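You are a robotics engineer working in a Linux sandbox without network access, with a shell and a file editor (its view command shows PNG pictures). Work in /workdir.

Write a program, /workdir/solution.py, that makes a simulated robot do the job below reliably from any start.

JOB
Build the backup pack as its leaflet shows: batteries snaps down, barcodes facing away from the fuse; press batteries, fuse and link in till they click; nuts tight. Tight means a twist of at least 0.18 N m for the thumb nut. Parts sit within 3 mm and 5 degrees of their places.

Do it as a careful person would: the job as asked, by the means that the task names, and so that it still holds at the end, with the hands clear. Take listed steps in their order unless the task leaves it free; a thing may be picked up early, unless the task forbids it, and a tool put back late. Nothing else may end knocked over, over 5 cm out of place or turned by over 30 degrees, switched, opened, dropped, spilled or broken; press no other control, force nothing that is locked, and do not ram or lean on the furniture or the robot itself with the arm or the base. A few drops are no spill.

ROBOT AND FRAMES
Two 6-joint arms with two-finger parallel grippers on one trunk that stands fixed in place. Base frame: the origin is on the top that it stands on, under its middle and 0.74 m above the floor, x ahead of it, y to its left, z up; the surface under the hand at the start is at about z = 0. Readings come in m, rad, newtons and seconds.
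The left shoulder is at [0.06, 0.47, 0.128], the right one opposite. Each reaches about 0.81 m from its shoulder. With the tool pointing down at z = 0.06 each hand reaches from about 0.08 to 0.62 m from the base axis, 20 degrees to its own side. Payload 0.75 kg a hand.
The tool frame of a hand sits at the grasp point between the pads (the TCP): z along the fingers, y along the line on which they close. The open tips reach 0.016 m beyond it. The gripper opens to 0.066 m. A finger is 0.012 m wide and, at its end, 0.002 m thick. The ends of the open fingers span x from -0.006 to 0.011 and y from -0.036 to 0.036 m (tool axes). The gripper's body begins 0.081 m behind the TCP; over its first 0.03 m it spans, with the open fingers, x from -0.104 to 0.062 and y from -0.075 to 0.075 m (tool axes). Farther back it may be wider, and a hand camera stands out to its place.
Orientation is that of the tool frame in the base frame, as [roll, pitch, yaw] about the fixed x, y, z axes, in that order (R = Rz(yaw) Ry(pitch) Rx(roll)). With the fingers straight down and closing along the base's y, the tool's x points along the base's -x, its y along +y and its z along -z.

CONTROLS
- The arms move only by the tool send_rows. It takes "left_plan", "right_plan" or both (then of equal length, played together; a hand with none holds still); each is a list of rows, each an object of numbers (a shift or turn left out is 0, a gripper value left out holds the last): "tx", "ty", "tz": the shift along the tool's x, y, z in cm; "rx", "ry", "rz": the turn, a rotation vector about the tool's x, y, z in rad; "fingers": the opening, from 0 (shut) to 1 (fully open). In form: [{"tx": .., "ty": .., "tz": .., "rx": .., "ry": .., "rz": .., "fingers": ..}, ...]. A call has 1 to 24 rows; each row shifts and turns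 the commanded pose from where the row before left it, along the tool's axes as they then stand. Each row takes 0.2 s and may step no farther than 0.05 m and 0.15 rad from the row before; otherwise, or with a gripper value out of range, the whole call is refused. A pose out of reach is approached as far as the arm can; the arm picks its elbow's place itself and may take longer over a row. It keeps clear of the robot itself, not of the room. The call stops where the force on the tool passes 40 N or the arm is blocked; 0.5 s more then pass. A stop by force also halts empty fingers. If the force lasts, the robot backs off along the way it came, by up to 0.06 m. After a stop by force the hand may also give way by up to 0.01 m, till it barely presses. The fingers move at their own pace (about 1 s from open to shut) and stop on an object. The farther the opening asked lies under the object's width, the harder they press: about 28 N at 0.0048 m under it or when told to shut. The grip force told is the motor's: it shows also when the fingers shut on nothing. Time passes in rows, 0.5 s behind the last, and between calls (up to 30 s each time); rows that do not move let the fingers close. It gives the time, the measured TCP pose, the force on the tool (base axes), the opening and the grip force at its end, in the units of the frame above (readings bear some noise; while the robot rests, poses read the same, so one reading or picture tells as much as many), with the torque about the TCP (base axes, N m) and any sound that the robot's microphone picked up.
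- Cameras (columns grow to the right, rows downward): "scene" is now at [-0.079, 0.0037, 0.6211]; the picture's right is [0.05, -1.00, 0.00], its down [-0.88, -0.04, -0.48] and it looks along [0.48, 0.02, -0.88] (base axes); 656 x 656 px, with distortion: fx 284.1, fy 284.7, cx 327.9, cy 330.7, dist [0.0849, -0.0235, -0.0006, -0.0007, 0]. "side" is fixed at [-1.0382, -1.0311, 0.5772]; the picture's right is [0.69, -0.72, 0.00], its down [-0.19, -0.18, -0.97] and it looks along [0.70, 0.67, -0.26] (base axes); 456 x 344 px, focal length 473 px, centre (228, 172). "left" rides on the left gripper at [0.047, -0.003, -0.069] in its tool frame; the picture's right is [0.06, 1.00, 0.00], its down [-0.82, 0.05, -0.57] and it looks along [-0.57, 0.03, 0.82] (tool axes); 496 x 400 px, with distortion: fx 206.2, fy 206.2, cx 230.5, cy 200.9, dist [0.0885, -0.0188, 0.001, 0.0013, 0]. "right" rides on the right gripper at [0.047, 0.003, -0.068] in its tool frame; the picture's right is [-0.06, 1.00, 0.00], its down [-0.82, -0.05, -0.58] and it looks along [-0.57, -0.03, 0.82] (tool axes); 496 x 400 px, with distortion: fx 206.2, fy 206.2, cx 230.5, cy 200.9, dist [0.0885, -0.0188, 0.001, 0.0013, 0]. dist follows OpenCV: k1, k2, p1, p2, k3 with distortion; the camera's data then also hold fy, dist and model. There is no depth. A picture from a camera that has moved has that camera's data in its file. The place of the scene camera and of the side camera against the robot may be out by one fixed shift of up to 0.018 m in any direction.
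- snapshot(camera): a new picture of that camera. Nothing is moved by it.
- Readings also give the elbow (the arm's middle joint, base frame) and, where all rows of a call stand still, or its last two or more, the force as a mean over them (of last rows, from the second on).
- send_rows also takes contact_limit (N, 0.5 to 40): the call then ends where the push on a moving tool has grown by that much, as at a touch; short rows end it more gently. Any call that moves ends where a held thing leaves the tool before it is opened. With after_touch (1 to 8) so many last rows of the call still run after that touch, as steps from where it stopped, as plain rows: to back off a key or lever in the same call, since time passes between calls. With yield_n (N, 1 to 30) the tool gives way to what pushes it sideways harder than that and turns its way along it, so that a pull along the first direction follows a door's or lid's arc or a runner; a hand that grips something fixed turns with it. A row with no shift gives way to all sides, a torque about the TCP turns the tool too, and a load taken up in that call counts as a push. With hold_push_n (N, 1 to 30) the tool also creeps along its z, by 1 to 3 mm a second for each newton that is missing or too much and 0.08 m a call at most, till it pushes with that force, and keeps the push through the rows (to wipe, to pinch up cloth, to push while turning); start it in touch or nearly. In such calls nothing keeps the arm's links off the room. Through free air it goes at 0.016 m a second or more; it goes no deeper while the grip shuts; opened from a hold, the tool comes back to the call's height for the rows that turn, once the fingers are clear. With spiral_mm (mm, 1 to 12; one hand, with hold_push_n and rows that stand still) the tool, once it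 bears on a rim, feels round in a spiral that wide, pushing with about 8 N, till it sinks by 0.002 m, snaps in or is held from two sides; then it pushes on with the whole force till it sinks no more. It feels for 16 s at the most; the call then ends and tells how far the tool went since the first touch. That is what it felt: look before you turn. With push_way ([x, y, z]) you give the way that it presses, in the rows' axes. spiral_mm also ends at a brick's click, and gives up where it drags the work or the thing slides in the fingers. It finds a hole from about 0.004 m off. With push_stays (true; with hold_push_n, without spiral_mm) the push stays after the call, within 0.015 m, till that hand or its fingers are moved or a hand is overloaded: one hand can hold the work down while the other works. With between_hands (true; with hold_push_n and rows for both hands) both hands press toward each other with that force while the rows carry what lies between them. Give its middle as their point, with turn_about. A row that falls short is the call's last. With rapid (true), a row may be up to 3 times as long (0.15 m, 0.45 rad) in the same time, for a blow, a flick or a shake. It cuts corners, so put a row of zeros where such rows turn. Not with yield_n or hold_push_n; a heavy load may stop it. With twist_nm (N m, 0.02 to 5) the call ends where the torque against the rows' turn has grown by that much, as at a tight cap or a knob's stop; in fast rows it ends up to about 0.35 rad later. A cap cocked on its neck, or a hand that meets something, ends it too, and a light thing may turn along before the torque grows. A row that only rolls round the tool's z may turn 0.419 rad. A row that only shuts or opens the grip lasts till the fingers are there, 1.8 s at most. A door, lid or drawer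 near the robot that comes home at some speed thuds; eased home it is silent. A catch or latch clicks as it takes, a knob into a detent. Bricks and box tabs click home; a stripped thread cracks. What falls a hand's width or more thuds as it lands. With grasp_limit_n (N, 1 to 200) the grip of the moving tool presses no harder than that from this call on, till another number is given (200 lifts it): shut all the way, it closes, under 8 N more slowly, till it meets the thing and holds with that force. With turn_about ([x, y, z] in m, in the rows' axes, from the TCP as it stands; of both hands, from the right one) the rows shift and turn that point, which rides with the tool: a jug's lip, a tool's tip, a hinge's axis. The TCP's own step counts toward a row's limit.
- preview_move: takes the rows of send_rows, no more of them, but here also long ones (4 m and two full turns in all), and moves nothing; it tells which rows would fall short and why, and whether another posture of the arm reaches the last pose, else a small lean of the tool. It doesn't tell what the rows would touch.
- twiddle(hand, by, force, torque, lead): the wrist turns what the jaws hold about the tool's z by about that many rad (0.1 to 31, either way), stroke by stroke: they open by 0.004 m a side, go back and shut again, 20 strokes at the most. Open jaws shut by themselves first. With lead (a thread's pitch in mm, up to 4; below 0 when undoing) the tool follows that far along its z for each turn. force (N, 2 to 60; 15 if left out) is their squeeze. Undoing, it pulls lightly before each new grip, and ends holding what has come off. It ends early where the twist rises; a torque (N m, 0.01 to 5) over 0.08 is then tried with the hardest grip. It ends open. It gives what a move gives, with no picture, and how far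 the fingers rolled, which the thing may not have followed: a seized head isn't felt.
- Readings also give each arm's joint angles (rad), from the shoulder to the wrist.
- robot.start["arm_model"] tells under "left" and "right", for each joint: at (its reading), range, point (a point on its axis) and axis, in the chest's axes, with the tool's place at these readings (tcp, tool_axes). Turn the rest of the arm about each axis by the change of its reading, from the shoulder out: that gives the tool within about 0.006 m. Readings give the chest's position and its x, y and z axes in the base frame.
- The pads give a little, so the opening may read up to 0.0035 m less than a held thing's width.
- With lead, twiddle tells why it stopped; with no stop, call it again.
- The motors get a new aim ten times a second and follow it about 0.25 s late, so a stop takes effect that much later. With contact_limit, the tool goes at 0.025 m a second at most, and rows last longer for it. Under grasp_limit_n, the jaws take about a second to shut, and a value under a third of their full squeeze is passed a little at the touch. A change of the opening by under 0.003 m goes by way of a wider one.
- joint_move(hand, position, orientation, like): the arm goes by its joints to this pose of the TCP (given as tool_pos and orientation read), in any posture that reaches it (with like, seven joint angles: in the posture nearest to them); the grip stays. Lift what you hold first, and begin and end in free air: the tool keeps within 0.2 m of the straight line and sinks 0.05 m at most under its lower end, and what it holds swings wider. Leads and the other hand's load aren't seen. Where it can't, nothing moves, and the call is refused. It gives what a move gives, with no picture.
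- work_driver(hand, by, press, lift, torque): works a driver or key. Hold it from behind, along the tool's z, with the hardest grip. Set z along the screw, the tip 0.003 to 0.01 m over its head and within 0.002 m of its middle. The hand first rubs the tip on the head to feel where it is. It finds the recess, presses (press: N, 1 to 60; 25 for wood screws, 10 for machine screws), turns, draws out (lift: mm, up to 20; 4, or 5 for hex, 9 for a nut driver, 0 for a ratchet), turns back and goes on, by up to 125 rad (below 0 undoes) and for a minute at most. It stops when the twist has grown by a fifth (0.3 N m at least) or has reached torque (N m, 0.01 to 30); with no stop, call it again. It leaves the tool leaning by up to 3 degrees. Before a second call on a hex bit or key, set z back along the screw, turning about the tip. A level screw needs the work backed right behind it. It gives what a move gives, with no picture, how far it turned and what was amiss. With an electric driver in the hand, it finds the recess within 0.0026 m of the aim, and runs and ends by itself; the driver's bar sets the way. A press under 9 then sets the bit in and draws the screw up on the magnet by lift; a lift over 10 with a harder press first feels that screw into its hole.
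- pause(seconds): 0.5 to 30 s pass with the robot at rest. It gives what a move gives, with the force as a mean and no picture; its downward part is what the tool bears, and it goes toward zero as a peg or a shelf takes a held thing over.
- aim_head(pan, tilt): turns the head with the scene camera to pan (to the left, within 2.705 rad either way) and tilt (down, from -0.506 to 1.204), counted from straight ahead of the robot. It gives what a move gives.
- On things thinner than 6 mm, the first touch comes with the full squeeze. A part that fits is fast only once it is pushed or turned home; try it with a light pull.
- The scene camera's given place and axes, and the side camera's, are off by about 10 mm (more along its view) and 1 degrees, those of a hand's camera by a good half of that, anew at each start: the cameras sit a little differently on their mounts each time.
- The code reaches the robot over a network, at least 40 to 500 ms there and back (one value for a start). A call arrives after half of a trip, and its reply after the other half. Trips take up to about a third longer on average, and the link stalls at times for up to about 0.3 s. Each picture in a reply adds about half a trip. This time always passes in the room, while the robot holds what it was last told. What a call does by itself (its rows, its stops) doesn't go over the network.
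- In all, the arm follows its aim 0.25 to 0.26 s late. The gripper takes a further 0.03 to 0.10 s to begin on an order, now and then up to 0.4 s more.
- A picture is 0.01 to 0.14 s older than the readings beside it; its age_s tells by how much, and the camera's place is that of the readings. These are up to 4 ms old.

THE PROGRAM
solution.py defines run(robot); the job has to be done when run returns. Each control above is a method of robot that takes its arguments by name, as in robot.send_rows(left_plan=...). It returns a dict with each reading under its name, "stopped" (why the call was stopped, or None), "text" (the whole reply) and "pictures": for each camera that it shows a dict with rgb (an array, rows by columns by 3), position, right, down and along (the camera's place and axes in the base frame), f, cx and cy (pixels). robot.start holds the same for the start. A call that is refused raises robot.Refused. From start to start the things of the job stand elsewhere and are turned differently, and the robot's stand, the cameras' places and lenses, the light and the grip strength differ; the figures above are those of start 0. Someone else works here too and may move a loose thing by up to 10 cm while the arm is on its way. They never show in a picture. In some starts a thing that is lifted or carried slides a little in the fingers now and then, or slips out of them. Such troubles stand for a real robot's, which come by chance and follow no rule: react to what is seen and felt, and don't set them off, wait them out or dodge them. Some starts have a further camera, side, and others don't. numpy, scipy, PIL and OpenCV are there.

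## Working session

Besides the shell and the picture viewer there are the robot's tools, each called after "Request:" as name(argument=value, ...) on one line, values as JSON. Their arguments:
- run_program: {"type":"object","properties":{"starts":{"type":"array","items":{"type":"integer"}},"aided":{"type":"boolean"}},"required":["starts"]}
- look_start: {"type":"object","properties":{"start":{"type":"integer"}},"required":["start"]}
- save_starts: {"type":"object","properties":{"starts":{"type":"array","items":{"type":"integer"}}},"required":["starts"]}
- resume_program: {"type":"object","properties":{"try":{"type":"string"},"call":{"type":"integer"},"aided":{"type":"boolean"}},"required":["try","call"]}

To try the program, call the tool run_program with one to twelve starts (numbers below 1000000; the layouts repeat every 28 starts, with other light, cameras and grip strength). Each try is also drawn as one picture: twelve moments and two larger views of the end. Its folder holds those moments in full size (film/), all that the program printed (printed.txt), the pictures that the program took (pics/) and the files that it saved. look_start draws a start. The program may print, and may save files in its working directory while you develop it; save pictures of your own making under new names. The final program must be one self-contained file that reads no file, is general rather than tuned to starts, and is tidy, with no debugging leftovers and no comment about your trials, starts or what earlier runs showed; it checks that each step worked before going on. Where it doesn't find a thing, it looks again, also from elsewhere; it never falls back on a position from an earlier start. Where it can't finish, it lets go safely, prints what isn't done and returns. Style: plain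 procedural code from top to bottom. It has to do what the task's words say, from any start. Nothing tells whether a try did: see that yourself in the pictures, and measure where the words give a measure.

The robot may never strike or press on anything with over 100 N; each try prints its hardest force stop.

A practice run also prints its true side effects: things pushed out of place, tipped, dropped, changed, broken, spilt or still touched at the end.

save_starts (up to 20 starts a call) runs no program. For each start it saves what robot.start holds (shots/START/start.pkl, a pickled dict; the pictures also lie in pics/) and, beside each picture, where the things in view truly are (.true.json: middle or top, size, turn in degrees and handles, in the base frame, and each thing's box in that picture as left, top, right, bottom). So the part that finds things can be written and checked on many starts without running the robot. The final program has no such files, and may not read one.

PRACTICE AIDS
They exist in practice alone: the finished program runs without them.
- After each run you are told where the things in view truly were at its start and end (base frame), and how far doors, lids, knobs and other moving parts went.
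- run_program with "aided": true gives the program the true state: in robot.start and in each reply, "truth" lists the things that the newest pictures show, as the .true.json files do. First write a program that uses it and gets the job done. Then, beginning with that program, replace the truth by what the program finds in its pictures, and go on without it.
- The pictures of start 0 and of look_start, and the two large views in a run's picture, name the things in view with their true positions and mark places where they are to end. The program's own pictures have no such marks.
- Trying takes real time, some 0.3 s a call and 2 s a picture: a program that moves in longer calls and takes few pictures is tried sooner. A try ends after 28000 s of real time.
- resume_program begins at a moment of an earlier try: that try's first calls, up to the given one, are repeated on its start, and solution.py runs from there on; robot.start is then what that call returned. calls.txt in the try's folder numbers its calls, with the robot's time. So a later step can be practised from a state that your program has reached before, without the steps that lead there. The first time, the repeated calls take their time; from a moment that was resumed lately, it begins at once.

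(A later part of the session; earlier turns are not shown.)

Request:
run_program(starts=[1,2,5,7,12,19,26,27], aided=true)

```text
start 1: the program ran to its end; ended at 121 s after 71 calls; force stops 0; side effects: none; picture: runs/020_start1/film.png
truly, at the start (base frame, m): backup pack base middle [0.184, -0.003, 0.043], turned -77.0 degrees; clamp plate middle [0.176, -0.241, 0.028], turned -81.0 degrees; backup battery middle [0.195, 0.35, 0.032], turned -90.0 degrees; backup battery middle [0.195, 0.29, 0.032], turned 90.0 degrees; backup battery middle [0.195, 0.23, 0.032], turned -90.0 degrees; backup battery middle [0.14, 0.35, 0.032], turned 90.0 degrees; backup battery middle [0.14, 0.29, 0.032], turned -90.0 degrees; backup battery middle [0.14, 0.23, 0.032], turned -90.0 degrees; thumb nut middle [0.116, -0.281, 0.016], turned 99.0 degrees; thumb nut middle [0.123, -0.327, 0.016], turned 99.0 degrees; fuse carrier middle [0.1, -0.182, 0.025], turned -81.0 degrees; link plug middle [0.109, -0.233, 0.027], turned 99.0 degrees; backup pack leaflet middle [0.402, 0.011, 0.133], turned -89.0 degrees; vacuum head leaflet middle [0.621, 0.02, 0.133], turned -90.0 degrees; yellow t-shirt middle [0.315, 0.52, 0.011], its own corners (two of the hem, then the upper outer ends) [[0.435, 0.543, 0.013], [0.433, 0.478, 0.009], [0.347, 0.449, 0.009], [0.348, 0.592, 0.011]], the middle of its top edge [0.44, 0.522, 0.008], 27% lying open; clamp board middle [0.143, -0.246, 0.009], turned -81.0 degrees
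truly, at the end (base frame, m): backup pack base middle [0.184, -0.003, 0.043], turned -77.0 degrees; clamp plate middle [0.176, -0.241, 0.028], turned -81.0 degrees; backup battery middle [0.286, 0.172, 0.009], turned 178.0 degrees; backup battery middle [0.223, 0.006, 0.045], turned -77.0 degrees; backup battery middle [0.214, 0.049, 0.045], turned -77.0 degrees; backup battery middle [0.14, 0.35, 0.032], turned 90.0 degrees; backup battery middle [0.14, 0.29, 0.032], turned -90.0 degrees; backup battery middle [0.14, 0.23, 0.032], turned -90.0 degrees; thumb nut middle [0.116, -0.281, 0.016], turned 99.0 degrees; thumb nut middle [0.123, -0.327, 0.016], turned 99.0 degrees; fuse carrier middle [0.1, -0.182, 0.025], turned -81.0 degrees; link plug middle [0.109, -0.233, 0.027], turned 99.0 degrees; battery board middle [0.16, 0.29, 0.011], turned -90.0 degrees; clamp board middle [0.143, -0.246, 0.009], turned -81.0 degrees; teal t-shirt middle [0.366, -0.48, 0.011], its own corners (two of the hem, then the upper outer ends) [[0.485, -0.457, 0.013], [0.483, -0.522, 0.009], [0.397, -0.551, 0.009], [0.398, -0.408, 0.011]], the middle of its top edge [0.491, -0.478, 0.008], 28% lying open; yellow t-shirt middle [0.315, 0.52, 0.011], its own corners (two of the hem, then the upper outer ends) [[0.435, 0.543, 0.013], [0.433, 0.478, 0.009], [0.347, 0.449, 0.009], [0.348, 0.592, 0.011]], the middle of its top edge [0.44, 0.522, 0.008], 27% lying open
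TROUBLE 59 the left hand can't get to the base

start 2: the program ran to its end; ended at 144 s after 88 calls; force stops 0; side effects: none; picture: runs/020_start2/film.png
truly, at the start (base frame, m): backup pack base middle [0.185, 0.026, 0.043], turned -80.0 degrees; clamp plate middle [0.149, -0.248, 0.028], turned -94.0 degrees; backup battery middle [0.196, 0.332, 0.032], turned -96.0 degrees; backup battery middle [0.19, 0.272, 0.032], turned 84.0 degrees; backup battery middle [0.184, 0.213, 0.032], turned -96.0 degrees; backup battery middle [0.141, 0.338, 0.032], turned 84.0 degrees; backup battery middle [0.135, 0.278, 0.032], turned -96.0 degrees; backup battery middle [0.129, 0.218, 0.032], turned -96.0 degrees; thumb nut middle [0.082, -0.273, 0.016], turned 86.0 degrees; thumb nut middle [0.079, -0.32, 0.016], turned 86.0 degrees; fuse carrier middle [0.089, -0.174, 0.025], turned -94.0 degrees; link plug middle [0.086, -0.225, 0.027], turned 86.0 degrees; backup pack leaflet middle [0.401, -0.002, 0.133], turned -92.0 degrees; yellow t-shirt middle [0.315, 0.519, 0.011], its own corners (two of the hem, then the upper outer ends) [[0.435, 0.543, 0.013], [0.433, 0.478, 0.009], [0.347, 0.449, 0.009], [0.348, 0.592, 0.011]], the middle of its top edge [0.44, 0.522, 0.008], 27% lying open; vacuum head leaflet middle [0.621, 0.02, 0.133], turned -90.0 degrees; clamp board middle [0.116, -0.246, 0.009], turned -94.0 degrees
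truly, at the end (base frame, m): backup pack base middle [0.185, 0.026, 0.043], turned -80.0 degrees; clamp plate middle [0.149, -0.248, 0.028], turned -94.0 degrees; backup battery middle [0.234, -0.01, 0.045], turned -80.0 degrees; backup battery middle [0.225, 0.033, 0.045], turned -80.0 degrees; backup battery middle [0.218, 0.076, 0.045], turned -80.0 degrees; backup battery middle [0.141, 0.338, 0.032], turned 84.0 degrees; backup battery middle [0.157, 0.006, 0.042], turned 5.0 degrees; backup battery middle [0.129, 0.218, 0.032], turned -96.0 degrees; thumb nut middle [0.082, -0.273, 0.016], turned 86.0 degrees; thumb nut middle [0.079, -0.32, 0.016], turned 86.0 degrees; fuse carrier middle [0.089, -0.174, 0.025], turned -94.0 degrees; link plug middle [0.086, -0.225, 0.027], turned 86.0 degrees; battery board middle [0.155, 0.276, 0.011], turned -96.0 degrees; clamp board middle [0.116, -0.246, 0.009], turned -94.0 degrees; teal t-shirt middle [0.365, -0.481, 0.011], its own corners (two of the hem, then the upper outer ends) [[0.485, -0.457, 0.013], [0.483, -0.522, 0.009], [0.397, -0.551, 0.009], [0.398, -0.408, 0.011]], the middle of its top edge [0.49, -0.478, 0.008], 28% lying open; yellow t-shirt middle [0.315, 0.519, 0.011], its own corners (two of the hem, then the upper outer ends) [[0.435, 0.543, 0.013], [0.433, 0.478, 0.009], [0.347, 0.449, 0.009], [0.348, 0.592, 0.011]], the middle of its top edge [0.44, 0.522, 0.008], 27% lying open
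TROUBLE 76 the battery has slipped out of the fingers

start 5: the program ran to its end; ended at 228 s after 160 calls; force stops 0; side effects: pack battery is still touched; picture: runs/020_start5/film.png
truly, at the start (base frame, m): backup pack base middle [0.159, -0.006, 0.043], turned -73.0 degrees; clamp plate middle [0.185, -0.252, 0.028], turned -95.0 degrees; backup battery middle [0.189, 0.351, 0.032], turned -86.0 degrees; backup battery middle [0.193, 0.291, 0.032], turned 94.0 degrees; backup battery middle [0.197, 0.232, 0.032], turned -86.0 degrees; backup battery middle [0.135, 0.348, 0.032], turned 94.0 degrees; backup battery middle [0.138, 0.288, 0.032], turned -86.0 degrees; backup battery middle [0.142, 0.228, 0.032], turned -86.0 degrees; thumb nut middle [0.118, -0.276, 0.016], turned 85.0 degrees; thumb nut middle [0.114, -0.323, 0.016], turned 85.0 degrees; fuse carrier middle [0.126, -0.177, 0.025], turned -95.0 degrees; link plug middle [0.122, -0.229, 0.027], turned 85.0 degrees; backup pack leaflet middle [0.389, 0.022, 0.133], turned -86.0 degrees; yellow t-shirt middle [0.315, 0.519, 0.011], its own corners (two of the hem, then the upper outer ends) [[0.435, 0.543, 0.013], [0.433, 0.478, 0.009], [0.347, 0.449, 0.009], [0.348, 0.592, 0.011]], the middle of its top edge [0.44, 0.522, 0.008], 27% lying open; vacuum head leaflet middle [0.621, 0.02, 0.133], turned -90.0 degrees; battery board middle [0.158, 0.289, 0.011], turned -86.0 degrees
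truly, at the end (base frame, m): backup pack base middle [0.159, -0.006, 0.043], turned -73.0 degrees; clamp plate middle [0.185, -0.252, 0.028], turned -95.0 degrees; backup battery middle [0.207, -0.028, 0.098], turned -73.0 degrees; backup battery middle [0.198, 0.006, 0.046], turned -73.0 degrees; backup battery middle [0.186, 0.048, 0.045], turned -73.0 degrees; backup battery middle [0.135, 0.348, 0.032], turned 94.0 degrees; backup battery middle [0.138, 0.288, 0.032], turned -86.0 degrees; backup battery middle [0.142, 0.228, 0.032], turned -86.0 degrees; thumb nut middle [0.118, -0.276, 0.016], turned 85.0 degrees; thumb nut middle [0.114, -0.323, 0.016], turned 85.0 degrees; fuse carrier middle [0.126, -0.177, 0.025], turned -95.0 degrees; link plug middle [0.122, -0.229, 0.027], turned 85.0 degrees; backup pack leaflet middle [0.389, 0.022, 0.133], turned -86.0 degrees; clamp board middle [0.152, -0.249, 0.009], turned -95.0 degrees; teal t-shirt middle [0.365, -0.481, 0.011], its own corners (two of the hem, then the upper outer ends) [[0.485, -0.457, 0.013], [0.483, -0.522, 0.009], [0.397, -0.551, 0.009], [0.398, -0.408, 0.011]], the middle of its top edge [0.49, -0.478, 0.008], 28% lying open; battery board middle [0.158, 0.289, 0.011], turned -86.0 degrees
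TROUBLE 159 the battery does not go into its place

start 7: the program ran to its end; ended at 319 s after 210 calls; force stops 0; side effects: none; picture: runs/020_start7/film.png
truly, at the start (base frame, m): backup pack base middle [0.15, -0.015, 0.043], turned -91.0 degrees; clamp plate middle [0.154, -0.251, 0.028], turned -93.0 degrees; backup battery middle [0.196, 0.356, 0.032], turned -94.0 degrees; backup battery middle [0.191, 0.296, 0.032], turned 86.0 degrees; backup battery middle [0.187, 0.236, 0.032], turned -94.0 degrees; backup battery middle [0.141, 0.36, 0.032], turned 86.0 degrees; backup battery middle [0.136, 0.3, 0.032], turned -94.0 degrees; backup battery middle [0.132, 0.241, 0.032], turned -94.0 degrees; thumb nut middle [0.088, -0.277, 0.016], turned 87.0 degrees; thumb nut middle [0.085, -0.324, 0.016], turned 87.0 degrees; fuse carrier middle [0.093, -0.177, 0.025], turned -93.0 degrees; link plug middle [0.09, -0.229, 0.027], turned 87.0 degrees; backup pack leaflet middle [0.395, 0.125, 0.133], turned -91.0 degrees; yellow t-shirt middle [0.315, 0.52, 0.011], its own corners (two of the hem, then the upper outer ends) [[0.435, 0.543, 0.013], [0.433, 0.478, 0.009], [0.347, 0.449, 0.009], [0.348, 0.592, 0.011]], the middle of its top edge [0.44, 0.522, 0.008], 27% lying open; battery board middle [0.156, 0.299, 0.011], turned -94.0 degrees; clamp board middle [0.121, -0.249, 0.009], turned -93.0 degrees
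truly, at the end (base frame, m): backup pack base middle [0.15, -0.015, 0.043], turned -91.0 degrees; clamp plate middle [0.169, -0.015, 0.082], turned -91.0 degrees; backup battery middle [0.19, -0.06, 0.045], turned -91.0 degrees; backup battery middle [0.191, -0.016, 0.045], turned -91.0 degrees; backup battery middle [0.192, 0.028, 0.045], turned -91.0 degrees; backup battery middle [0.148, -0.059, 0.045], turned -92.0 degrees; backup battery middle [0.149, -0.015, 0.045], turned -91.0 degrees; backup battery middle [0.15, 0.029, 0.045], turned -91.0 degrees; thumb nut middle [0.162, -0.138, 0.013], turned 66.0 degrees; thumb nut middle [0.089, -0.017, 0.029], turned -2.0 degrees; fuse carrier middle [0.093, -0.177, 0.025], turned -93.0 degrees; link plug middle [0.09, -0.229, 0.027], turned 87.0 degrees; battery board middle [0.156, 0.299, 0.011], turned -94.0 degrees; clamp board middle [0.121, -0.249, 0.009], turned -93.0 degrees; teal t-shirt middle [0.366, -0.48, 0.011], its own corners (two of the hem, then the upper outer ends) [[0.485, -0.457, 0.013], [0.483, -0.522, 0.009], [0.397, -0.551, 0.009], [0.398, -0.408, 0.011]], the middle of its top edge [0.491, -0.478, 0.008], 28% lying open; yellow t-shirt middle [0.315, 0.52, 0.011], its own corners (two of the hem, then the upper outer ends) [[0.435, 0.543, 0.013], [0.433, 0.478, 0.009], [0.347, 0.449, 0.009], [0.348, 0.592, 0.011]], the middle of its top edge [0.44, 0.522, 0.008], 27% lying open
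TROUBLE 197 the nut is not between the fingers

start 12: the program ran to its end; ended at 411 s after 221 calls; force stops 0; side effects: none; picture: runs/020_start12/film.png
truly, at the start (base frame, m): backup pack base middle [0.171, 0.019, 0.043], turned -89.0 degrees; clamp plate middle [0.154, -0.23, 0.028], turned -86.0 degrees; backup battery middle [0.191, 0.365, 0.032], turned -89.0 degrees; backup battery middle [0.191, 0.305, 0.032], turned 91.0 degrees; backup battery middle [0.192, 0.245, 0.032], turned -89.0 degrees; backup battery middle [0.136, 0.364, 0.032], turned 91.0 degrees; backup battery middle [0.136, 0.304, 0.032], turned -89.0 degrees; backup battery middle [0.137, 0.244, 0.032], turned -89.0 degrees; thumb nut middle [0.091, -0.265, 0.016], turned 94.0 degrees; thumb nut middle [0.095, -0.312, 0.016], turned 94.0 degrees; fuse carrier middle [0.084, -0.165, 0.025], turned -86.0 degrees; link plug middle [0.088, -0.217, 0.027], turned 94.0 degrees; teal t-shirt middle [0.365, -0.481, 0.011], its own corners (two of the hem, then the upper outer ends) [[0.485, -0.457, 0.013], [0.483, -0.522, 0.009], [0.397, -0.551, 0.009], [0.398, -0.408, 0.011]], the middle of its top edge [0.49, -0.478, 0.008], 28% lying open; box leaflet middle [0.621, -0.412, 0.133], turned -90.0 degrees; battery board middle [0.156, 0.305, 0.011], turned -89.0 degrees; yellow t-shirt middle [0.315, 0.519, 0.011], its own corners (two of the hem, then the upper outer ends) [[0.435, 0.543, 0.013], [0.433, 0.478, 0.009], [0.347, 0.449, 0.009], [0.348, 0.592, 0.011]], the middle of its top edge [0.44, 0.522, 0.008], 27% lying open
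truly, at the end (base frame, m): backup pack base middle [0.171, 0.019, 0.043], turned -89.0 degrees; clamp plate middle [0.191, 0.02, 0.082], turned -89.0 degrees; backup battery middle [0.213, -0.023, 0.045], turned -89.0 degrees; backup battery middle [0.212, 0.02, 0.045], turned -89.0 degrees; backup battery middle [0.212, 0.064, 0.046], turned -89.0 degrees; backup battery middle [0.171, -0.025, 0.045], turned -88.0 degrees; backup battery middle [0.17, 0.02, 0.046], turned -89.0 degrees; backup battery middle [0.17, 0.063, 0.045], turned -89.0 degrees; thumb nut middle [0.213, -0.123, 0.008], turned -105.0 degrees; thumb nut middle [0.113, 0.017, 0.029], turned 1.0 degrees; fuse carrier middle [0.084, -0.165, 0.025], turned -86.0 degrees; link plug middle [0.088, -0.217, 0.027], turned 94.0 degrees; battery board middle [0.156, 0.305, 0.011], turned -89.0 degrees; clamp board middle [0.121, -0.232, 0.009], turned -86.0 degrees; teal t-shirt middle [0.365, -0.481, 0.011], its own corners (two of the hem, then the upper outer ends) [[0.485, -0.457, 0.013], [0.483, -0.522, 0.009], [0.397, -0.551, 0.009], [0.398, -0.408, 0.011]], the middle of its top edge [0.49, -0.478, 0.008], 28% lying open; yellow t-shirt middle [0.315, 0.519, 0.011], its own corners (two of the hem, then the upper outer ends) [[0.435, 0.543, 0.013], [0.433, 0.478, 0.009], [0.347, 0.449, 0.009], [0.348, 0.592, 0.011]], the middle of its top edge [0.44, 0.522, 0.008], 27% lying open
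TROUBLE 208 the nut is not between the fingers

start 19: the program ran to its end; ended at 117 s after 63 calls; force stops 1, the hardest at 45 N; side effects: pack battery is still touched; picture: runs/020_start19/film.png
truly, at the start (base frame, m): backup pack base middle [0.204, -0.025, 0.043], turned -89.0 degrees; clamp plate middle [0.194, -0.253, 0.028], turned -93.0 degrees; backup battery middle [0.188, 0.363, 0.032], turned -86.0 degrees; backup battery middle [0.192, 0.303, 0.032], turned 94.0 degrees; backup battery middle [0.197, 0.243, 0.032], turned -86.0 degrees; backup battery middle [0.133, 0.358, 0.032], turned 94.0 degrees; backup battery middle [0.138, 0.299, 0.032], turned -86.0 degrees; backup battery middle [0.142, 0.239, 0.032], turned -86.0 degrees; thumb nut middle [0.128, -0.28, 0.016], turned 87.0 degrees; thumb nut middle [0.125, -0.327, 0.016], turned 87.0 degrees; fuse carrier middle [0.133, -0.18, 0.025], turned -93.0 degrees; link plug middle [0.13, -0.232, 0.027], turned 87.0 degrees; backup pack leaflet middle [0.401, 0.03, 0.133], turned -89.0 degrees; battery board middle [0.158, 0.3, 0.011], turned -86.0 degrees; yellow t-shirt middle [0.315, 0.519, 0.011], its own corners (two of the hem, then the upper outer ends) [[0.435, 0.543, 0.013], [0.433, 0.478, 0.009], [0.347, 0.449, 0.009], [0.348, 0.592, 0.011]], the middle of its top edge [0.44, 0.522, 0.008], 27% lying open; clamp board middle [0.161, -0.251, 0.009], turned -93.0 degrees
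truly, at the end (base frame, m): backup pack base middle [0.213, -0.06, 0.043], turned -98.0 degrees; clamp plate middle [0.191, -0.264, 0.028], turned -95.0 degrees; backup battery middle [0.261, 0.0, 0.08], turned -88.0 degrees; backup battery middle [0.254, -0.065, 0.045], turned -98.0 degrees; backup battery middle [0.26, -0.024, 0.049], turned -97.0 degrees; backup battery middle [0.133, 0.359, 0.032], turned 94.0 degrees; backup battery middle [0.138, 0.299, 0.032], turned -86.0 degrees; backup battery middle [0.142, 0.239, 0.032], turned -86.0 degrees; thumb nut middle [0.123, -0.289, 0.016], turned 85.0 degrees; thumb nut middle [0.119, -0.335, 0.016], turned 85.0 degrees; fuse carrier middle [0.133, -0.19, 0.025], turned -95.0 degrees; link plug middle [0.128, -0.241, 0.027], turned 84.0 degrees; backup pack leaflet middle [0.401, 0.03, 0.133], turned -89.0 degrees; clamp board middle [0.158, -0.262, 0.009], turned -95.0 degrees; teal t-shirt middle [0.365, -0.481, 0.011], its own corners (two of the hem, then the upper outer ends) [[0.485, -0.457, 0.013], [0.483, -0.522, 0.009], [0.397, -0.551, 0.009], [0.398, -0.408, 0.011]], the middle of its top edge [0.49, -0.478, 0.008], 28% lying open; battery board middle [0.158, 0.3, 0.011], turned -86.0 degrees
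TROUBLE 62 the left hand can't get to the base

start 26: the program ran to its end; ended at 510 s after 319 calls; force stops 0; side effects: pack nut is still touched; picture: runs/020_start26/film.png
truly, at the start (base frame, m): backup pack base middle [0.163, 0.036, 0.043], turned -94.0 degrees; clamp plate middle [0.145, -0.237, 0.028], turned -92.0 degrees; backup battery middle [0.186, 0.364, 0.032], turned -85.0 degrees; backup battery middle [0.192, 0.305, 0.032], turned 95.0 degrees; backup battery middle [0.197, 0.245, 0.032], turned -85.0 degrees; backup battery middle [0.132, 0.359, 0.032], turned 95.0 degrees; backup battery middle [0.137, 0.3, 0.032], turned -85.0 degrees; backup battery middle [0.142, 0.24, 0.032], turned -85.0 degrees; thumb nut middle [0.078, -0.265, 0.016], turned 88.0 degrees; thumb nut middle [0.077, -0.312, 0.016], turned 88.0 degrees; fuse carrier middle [0.082, -0.165, 0.025], turned -92.0 degrees; link plug middle [0.08, -0.217, 0.027], turned 88.0 degrees; teal t-shirt middle [0.365, -0.481, 0.011], its own corners (two of the hem, then the upper outer ends) [[0.485, -0.457, 0.013], [0.483, -0.522, 0.009], [0.397, -0.551, 0.009], [0.398, -0.408, 0.011]], the middle of its top edge [0.49, -0.478, 0.008], 28% lying open; box leaflet middle [0.621, -0.412, 0.133], turned -90.0 degrees; yellow t-shirt middle [0.315, 0.519, 0.011], its own corners (two of the hem, then the upper outer ends) [[0.435, 0.543, 0.013], [0.433, 0.478, 0.009], [0.347, 0.449, 0.009], [0.348, 0.592, 0.011]], the middle of its top edge [0.44, 0.522, 0.008], 27% lying open; battery board middle [0.157, 0.301, 0.011], turned -85.0 degrees
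truly, at the end (base frame, m): backup pack base middle [0.163, 0.036, 0.043], turned -94.0 degrees; clamp plate middle [0.183, 0.035, 0.082], turned -93.0 degrees; backup battery middle [0.201, -0.01, 0.045], turned -94.0 degrees; backup battery middle [0.204, 0.034, 0.045], turned -94.0 degrees; backup battery middle [0.208, 0.077, 0.045], turned -94.0 degrees; backup battery middle [0.159, -0.007, 0.045], turned -94.0 degrees; backup battery middle [0.162, 0.037, 0.045], turned -94.0 degrees; backup battery middle [0.165, 0.08, 0.045], turned -94.0 degrees; thumb nut middle [0.178, -0.047, 0.082], turned -130.0 degrees; thumb nut middle [0.187, 0.117, 0.099], turned -27.0 degrees; fuse carrier middle [0.082, -0.165, 0.025], turned -92.0 degrees; link plug middle [0.08, -0.217, 0.027], turned 88.0 degrees; battery board middle [0.157, 0.302, 0.011], turned -85.0 degrees; clamp board middle [0.112, -0.236, 0.009], turned -92.0 degrees; teal t-shirt middle [0.365, -0.481, 0.011], its own corners (two of the hem, then the upper outer ends) [[0.485, -0.457, 0.013], [0.483, -0.522, 0.009], [0.397, -0.551, 0.009], [0.398, -0.408, 0.011]], the middle of its top edge [0.49, -0.478, 0.008], 28% lying open; backup pack leaflet middle [0.392, -0.043, 0.133], turned -90.0 degrees
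TROUBLE 318 the nut does not go into its place

start 27: the program ran to its end; ended at 320 s after 214 calls; force stops 0; side effects: pack nut is still touched; picture: runs/020_start27/film.png
truly, at the start (base frame, m): backup pack base middle [0.174, -0.008, 0.043], turned -78.0 degrees; clamp plate middle [0.158, -0.247, 0.028], turned -90.0 degrees; backup battery middle [0.198, 0.343, 0.032], turned -91.0 degrees; backup battery middle [0.197, 0.283, 0.032], turned 89.0 degrees; backup battery middle [0.196, 0.223, 0.032], turned -91.0 degrees; backup battery middle [0.143, 0.343, 0.032], turned 89.0 degrees; backup battery middle [0.142, 0.283, 0.032], turned -91.0 degrees; backup battery middle [0.141, 0.223, 0.032], turned -91.0 degrees; thumb nut middle [0.093, -0.277, 0.016], turned 90.0 degrees; thumb nut middle [0.093, -0.324, 0.016], turned 90.0 degrees; fuse carrier middle [0.094, -0.177, 0.025], turned -90.0 degrees; link plug middle [0.093, -0.229, 0.027], turned 90.0 degrees; backup pack leaflet middle [0.402, 0.127, 0.133], turned -89.0 degrees; battery board middle [0.162, 0.283, 0.011], turned -91.0 degrees; vacuum head leaflet middle [0.621, 0.02, 0.133], turned -90.0 degrees; clamp board middle [0.125, -0.247, 0.009], turned -90.0 degrees
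truly, at the end (base frame, m): backup pack base middle [0.174, -0.008, 0.043], turned -78.0 degrees; clamp plate middle [0.193, -0.005, 0.082], turned -78.0 degrees; backup battery middle [0.223, -0.043, 0.045], turned -77.0 degrees; backup battery middle [0.214, 0.0, 0.045], turned -78.0 degrees; backup battery middle [0.205, 0.043, 0.045], turned -78.0 degrees; backup battery middle [0.182, -0.052, 0.045], turned -77.0 degrees; backup battery middle [0.173, -0.009, 0.045], turned -77.0 degrees; backup battery middle [0.164, 0.034, 0.045], turned -78.0 degrees; thumb nut middle [0.209, -0.086, 0.102], turned 12.0 degrees; thumb nut middle [0.12, -0.023, 0.029], turned 12.0 degrees; fuse carrier middle [0.094, -0.177, 0.025], turned -90.0 degrees; link plug middle [0.093, -0.229, 0.027], turned 90.0 degrees; battery board middle [0.162, 0.283, 0.011], turned -91.0 degrees; clamp board middle [0.125, -0.247, 0.009], turned -90.0 degrees; yellow t-shirt middle [0.315, 0.52, 0.011], its own corners (two of the hem, then the upper outer ends) [[0.435, 0.543, 0.013], [0.433, 0.478, 0.009], [0.347, 0.449, 0.009], [0.348, 0.592, 0.011]], the middle of its top edge [0.44, 0.522, 0.008], 27% lying open; backup pack leaflet middle [0.402, 0.127, 0.133], turned -89.0 degrees
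TROUBLE 213 the nut does not go into its place
```

```bash
cd /workdir; for d in runs/020_*; do echo == $d; grep -E "TROUBLE|SURVEY|END|left the tool|short by|failed" $d/log.txt | cut -c1-260; done
```

```text
== runs/020_start1
  59  100.2   > send_rows stopped in row 17 (left hand): the held thing left the tool; the commanded pose is now the measured one ['stopped in row 17 (left hand): the held thing left the tool; the commanded pose is now the measured one']
  59  100.2  TROUBLE the left hand can't get to the base
  59  100.2  SURVEY left 0.0 [('backup battery', [0.286, 0.172, 0.009], 178.0, 90)]
  71  120.5  END [('backup battery', [0.286, 0.172, 0.009], 178.0, 90)]
== runs/020_start12
 208  380.7  TROUBLE the nut is not between the fingers
 208  380.7  SURVEY right 0.0 []
 221  410.6  END []
== runs/020_start19
  62  116.6  TROUBLE the left hand can't get to the base
  62  116.6  SURVEY left 0.025 [('backup battery', [0.261, -0.001, 0.08], -88.0, 15), ('backup battery', [0.259, -0.024, 0.049], -97.0, 8)]
== runs/020_start2
  76  124.6  TROUBLE the battery has slipped out of the fingers
  76  124.6  SURVEY left 0.007 [('backup battery', [0.157, 0.005, 0.042], 14.0, 111)]
  78  125.9   > send_rows stopped in row 1 (left hand): the held thing left the tool; the commanded pose is now the measured one ['stopped in row 1 (left hand): the held thing left the tool; the commanded pose is now the measured one']
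  88  143.5  END [('backup battery', [0.157, 0.006, 0.042], 5.0, 111)]
== runs/020_start26
 318  509.5  TROUBLE the nut does not go into its place
 318  509.5  SURVEY left 0.024 []
== runs/020_start27
 213  319.5  TROUBLE the nut does not go into its place
 213  319.5  SURVEY right 0.026 []
== runs/020_start5
  78  121.0   > send_rows stopped in row 3 (left hand): it sank and bears again, or is held from two sides; the commanded pose is now the measured one ['left hand out of reach, approached as far as the arm can: row 1, 2, 3 (row 1: joint 5 at its end (1 is at t
  96  149.6   > send_rows stopped in row 3 (left hand): it sank and bears again, or is held from two sides; the commanded pose is now the measured one ['left hand out of reach, approached as far as the arm can: row 2, 3 (row 2: joint 5 at its end (1 is at the 
 159  227.7  TROUBLE the battery does not go into its place
 159  227.7  SURVEY left 0.016 [('backup battery', [0.207, -0.028, 0.098], -73.0, 58)]
== runs/020_start7
 197  293.0  TROUBLE the nut is not between the fingers
 197  293.0  SURVEY right 0.0 [('thumb nut', [0.162, -0.138, 0.013], 66.0, 90)]
 210  318.9  END [('thumb nut', [0.162, -0.138, 0.013], 66.0, 90)]
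```

```bash
cd /workdir; ls; ls src dev runs | head -150; wc -l src/*
```

```text
__pycache__
dev
pics
runs
shots
solution.py
src
start0
tmp
dev:
b1.py
b2.py
b3.py
b4.py
c1.py
e1.py
f1.py
f2.py
k1.py
k2.py
kin0.py
mk.sh
mont.py
ov.py
prep.py
rd.py
rec.py
s1.py
s2.py
tools.py
x1.py
x10.py
x11.py
x12.py
x2.py
x3.py
x4.py
x5.py
x6.py
x7.py
x8.py
x9.py
zoom.py

runs:
003_start0
004_start0
005_start4
005_start5
006_start4
007_start4
007_start5
008_start4
009_start4
010_start4
011_start20
012_start4
013_start20
014_start4
015_start11
015_start4
016_start11
017_start11
018_start11
019_start11
020_start1
020_start12
020_start19
020_start2
020_start26
020_start27
020_start5
020_start7

src:
a_head.py
b_solid.py
c_models.py
d_vision.py
e_fingers.py
f_arm.py
g_look.py
h_handle.py
i_job.py
   59 src/a_head.py
   55 src/b_solid.py
   45 src/c_models.py
  210 src/d_vision.py
   57 src/e_fingers.py
  229 src/f_arm.py
  140 src/g_look.py
  149 src/h_handle.py
  163 src/i_job.py
 1107 total
```

```bash
cd /workdir; cat src/a_head.py src/b_solid.py src/c_models.py
```

```text
"""Builds the backup pack: batteries, clamp plate, thumb nuts, fuse and link, in the leaflet's order.

The arms' readings are some millimetres and degrees off, so every grasp and every insertion is
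steered by the hand camera: the outlines of simple solid models are fitted to its pictures.
Poses are 4x4 matrices in metres. A thing's frame has x to the right, y away from the robot
and z up, with its origin under its middle.
"""
import cv2
import numpy as np
from scipy.spatial.transform import Rotation

MM = 0.001
DEG = np.pi / 180


# ---------------------------------------------------------------- poses

def pose(shift=(0, 0, 0), turn=(0, 0, 0)):
    T = np.eye(4)
    T[:3, :3] = cv2.Rodrigues(np.array(turn, float))[0]
    T[:3, 3] = shift
    return T


def at(x=0.0, y=0.0, z=0.0, yaw=0.0):
    """A pose from millimetres and degrees."""
    return pose((x * MM, y * MM, z * MM), (0, 0, yaw * DEG))


def inv(T):
    return np.linalg.inv(T)


def carry(T, points):
    return np.asarray(points) @ T[:3, :3].T + T[:3, 3]


def turn_of(T):
    return Rotation.from_matrix(T[:3, :3]).as_rotvec()


def gap(A, B):
    """Shift and turn that lead from A to B, in A's axes."""
    D = inv(A) @ B
    return np.r_[D[:3, 3], turn_of(D)]


def yaw_of(T):
    return np.arctan2(T[1, 0], T[0, 0])


def unit(v):
    return v / np.maximum(np.linalg.norm(v, axis=-1, keepdims=True), 1e-12)


def spread(x, y, z, rx, ry, rz):
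    """Standard deviations from millimetres and degrees."""
    return np.array([x * MM, y * MM, z * MM, rx * DEG, ry * DEG, rz * DEG])


# ---------------------------------------------------------------- solid models

def prism(corners, z0, z1, colour, edge):
    """An upright convex prism (mm) whose edges are rounded by `edge`."""
    corners = np.array(corners, float) * MM
    count = len(corners)
    side = unit(np.roll(corners, -1, 0) - corners)
    out = np.c_[side[:, 1], -side[:, 0]]
    before = np.roll(out, 1, 0)
    core = corners - edge * MM * (out + before) / (1 + np.sum(out * before, 1, keepdims=True))
    points = np.r_[np.c_[core, np.full(count, (z0 + edge) * MM)],
                   np.c_[core, np.full(count, (z1 - edge) * MM)]]
    normals = np.r_[np.c_[out, np.zeros(count)], [[0, 0, -1], [0, 0, 1]]]
    offsets = np.r_[np.sum(out * corners, 1), -z0 * MM, z1 * MM]
    i = np.arange(count)
    j = (i + 1) % count
    edges = np.r_[np.c_[i, j, i, np.full(count, count)],
                  np.c_[i + count, j + count, i, np.full(count, count + 1)],
                  np.c_[j, j + count, i, j]]
    return dict(points=points, normals=normals, offsets=offsets, edges=edges, colour=colour, edge=edge * MM)


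def box(x, y, width, depth, z0, z1, colour, edge=0.0):
    corners = [(x + a * width / 2, y + b * depth / 2) for a, b in ((-1, -1), (1, -1), (1, 1), (-1, 1))]
    return prism(corners, z0, z1, colour, edge)


def drum(x, y, across, z0, z1, colour, edge=0.0, sides=24):
    angles = np.arange(sides) * 2 * np.pi / sides
    return prism(np.c_[x + across / 2 * np.cos(angles), y + across / 2 * np.sin(angles)], z0, z1, colour, edge)


def placed(T, solids):
    moved = []
    for solid in solids:
        normals = solid['normals'] @ T[:3, :3].T
        moved.append(dict(solid, points=carry(T, solid['points']), normals=normals,
                          offsets=solid['offsets'] + normals @ T[:3, 3]))
    return moved


def ray_depths(solids, eye, rays):
    """How far each ray goes till it enters each solid (inf where it misses)."""
    depths = np.full((len(rays), len(solids)), np.inf)
    for k, solid in enumerate(solids):
        slope = rays @ solid['normals'].T
        slope[np.abs(slope) < 1e-9] = 1e-9
        reach = (solid['offsets'] - solid['normals'] @ eye) / slope
        enter = np.where(slope < 0, reach, -np.inf).max(1)
        leave = np.where(slope > 0, reach, np.inf).min(1)
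        hit = (enter < leave) & (enter > 0)
        depths[hit, k] = enter[hit]
    return depths


# ---------------------------------------------------------------- the things (mm)

DECK = 22.0
BOARD_TOP = 8.0
BATTERY_HEIGHT = 48.5
SHOULDER = 70.6
STUD_TOP = 85.0
PLATE_THICK = 4.0
SOCKETS = [(x, y) for y in (41, -1) for x in (44, 0, -44)]
STUDS = [(82, 20), (-82, 20)]
FUSE_SOCKET = (-40, -49)
LINK_SOCKET = (40, -49)
HOLDERS = [(x, y) for y in (35, -20) for x in (60, 0, -60)]

PARTS = {
    'battery': [box(0, 0, 26.1, 16.9, 0, BATTERY_HEIGHT, 'teal', 1.9),
                box(-12, -7.8, 4, 3, -0.5, BATTERY_HEIGHT - 1.5, 'stripe')],
    'plate': [box(0, 0, 192, 54, 0, PLATE_THICK, 'light', 0.5), box(0, 0, 59.6, 14, PLATE_THICK, 23, 'dark', 2)],
    'nut': [drum(0, 0, 27, 0, 15, 'yellow', 1.2)],
    'fuse': [box(0, 0, 31.8, 13.8, 10, 34, 'yellow', 2), box(0, 0, 27, 11.5, 0, 10, 'yellow')],
    'link': [drum(0, 0, 22, 12, 37, 'red', 2), drum(0, 0, 14, 0, 12, 'foot')],
}

STANDS = {
    'base': ([box(0, 0, 210, 140, 0, DECK, 'light', 2.5),
              box(*FUSE_SOCKET, 34.7, 18.2, DECK, DECK + 9.8, 'dark'),
              drum(*LINK_SOCKET, 23.1, DECK, DECK + 11.7, 'dark')]
             + [box(x, y, 35.1, 25.6, DECK, DECK + 11.7, 'dark') for x, y in SOCKETS]
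             + [drum(x, y, 12, DECK, SHOULDER, 'steel', sides=6) for x, y in STUDS]
             + [drum(x, y, 6, SHOULDER, STUD_TOP, 'steel', sides=6) for x, y in STUDS]),
    'battery board': ([box(0, 0, 200, 140, 0, BOARD_TOP, 'board')]
                      + [box(x, y, 36.4, 27, BOARD_TOP, 20.5, 'dark') for x, y in HOLDERS]),
    'parts board': [box(0, 0, 200, 140, 0, BOARD_TOP, 'board'),
                    box(-70, -32, 36.4, 19.8, BOARD_TOP, 16.5, 'dark'),
                    drum(-18, -32, 24.2, BOARD_TOP, 19, 'dark')],
}

# Where the parts are kept on their boards.
STOCK = {
    'battery board': [('battery', at(x, y, BOARD_TOP)) for x, y in HOLDERS],
    'parts board': [('plate', at(0, 32.7, 16)), ('nut', at(30, -32, BOARD_TOP)), ('nut', at(77, -32, BOARD_TOP)),
                    ('fuse', at(-70, -32, BOARD_TOP)), ('link', at(-18, -32, BOARD_TOP))],
}
```

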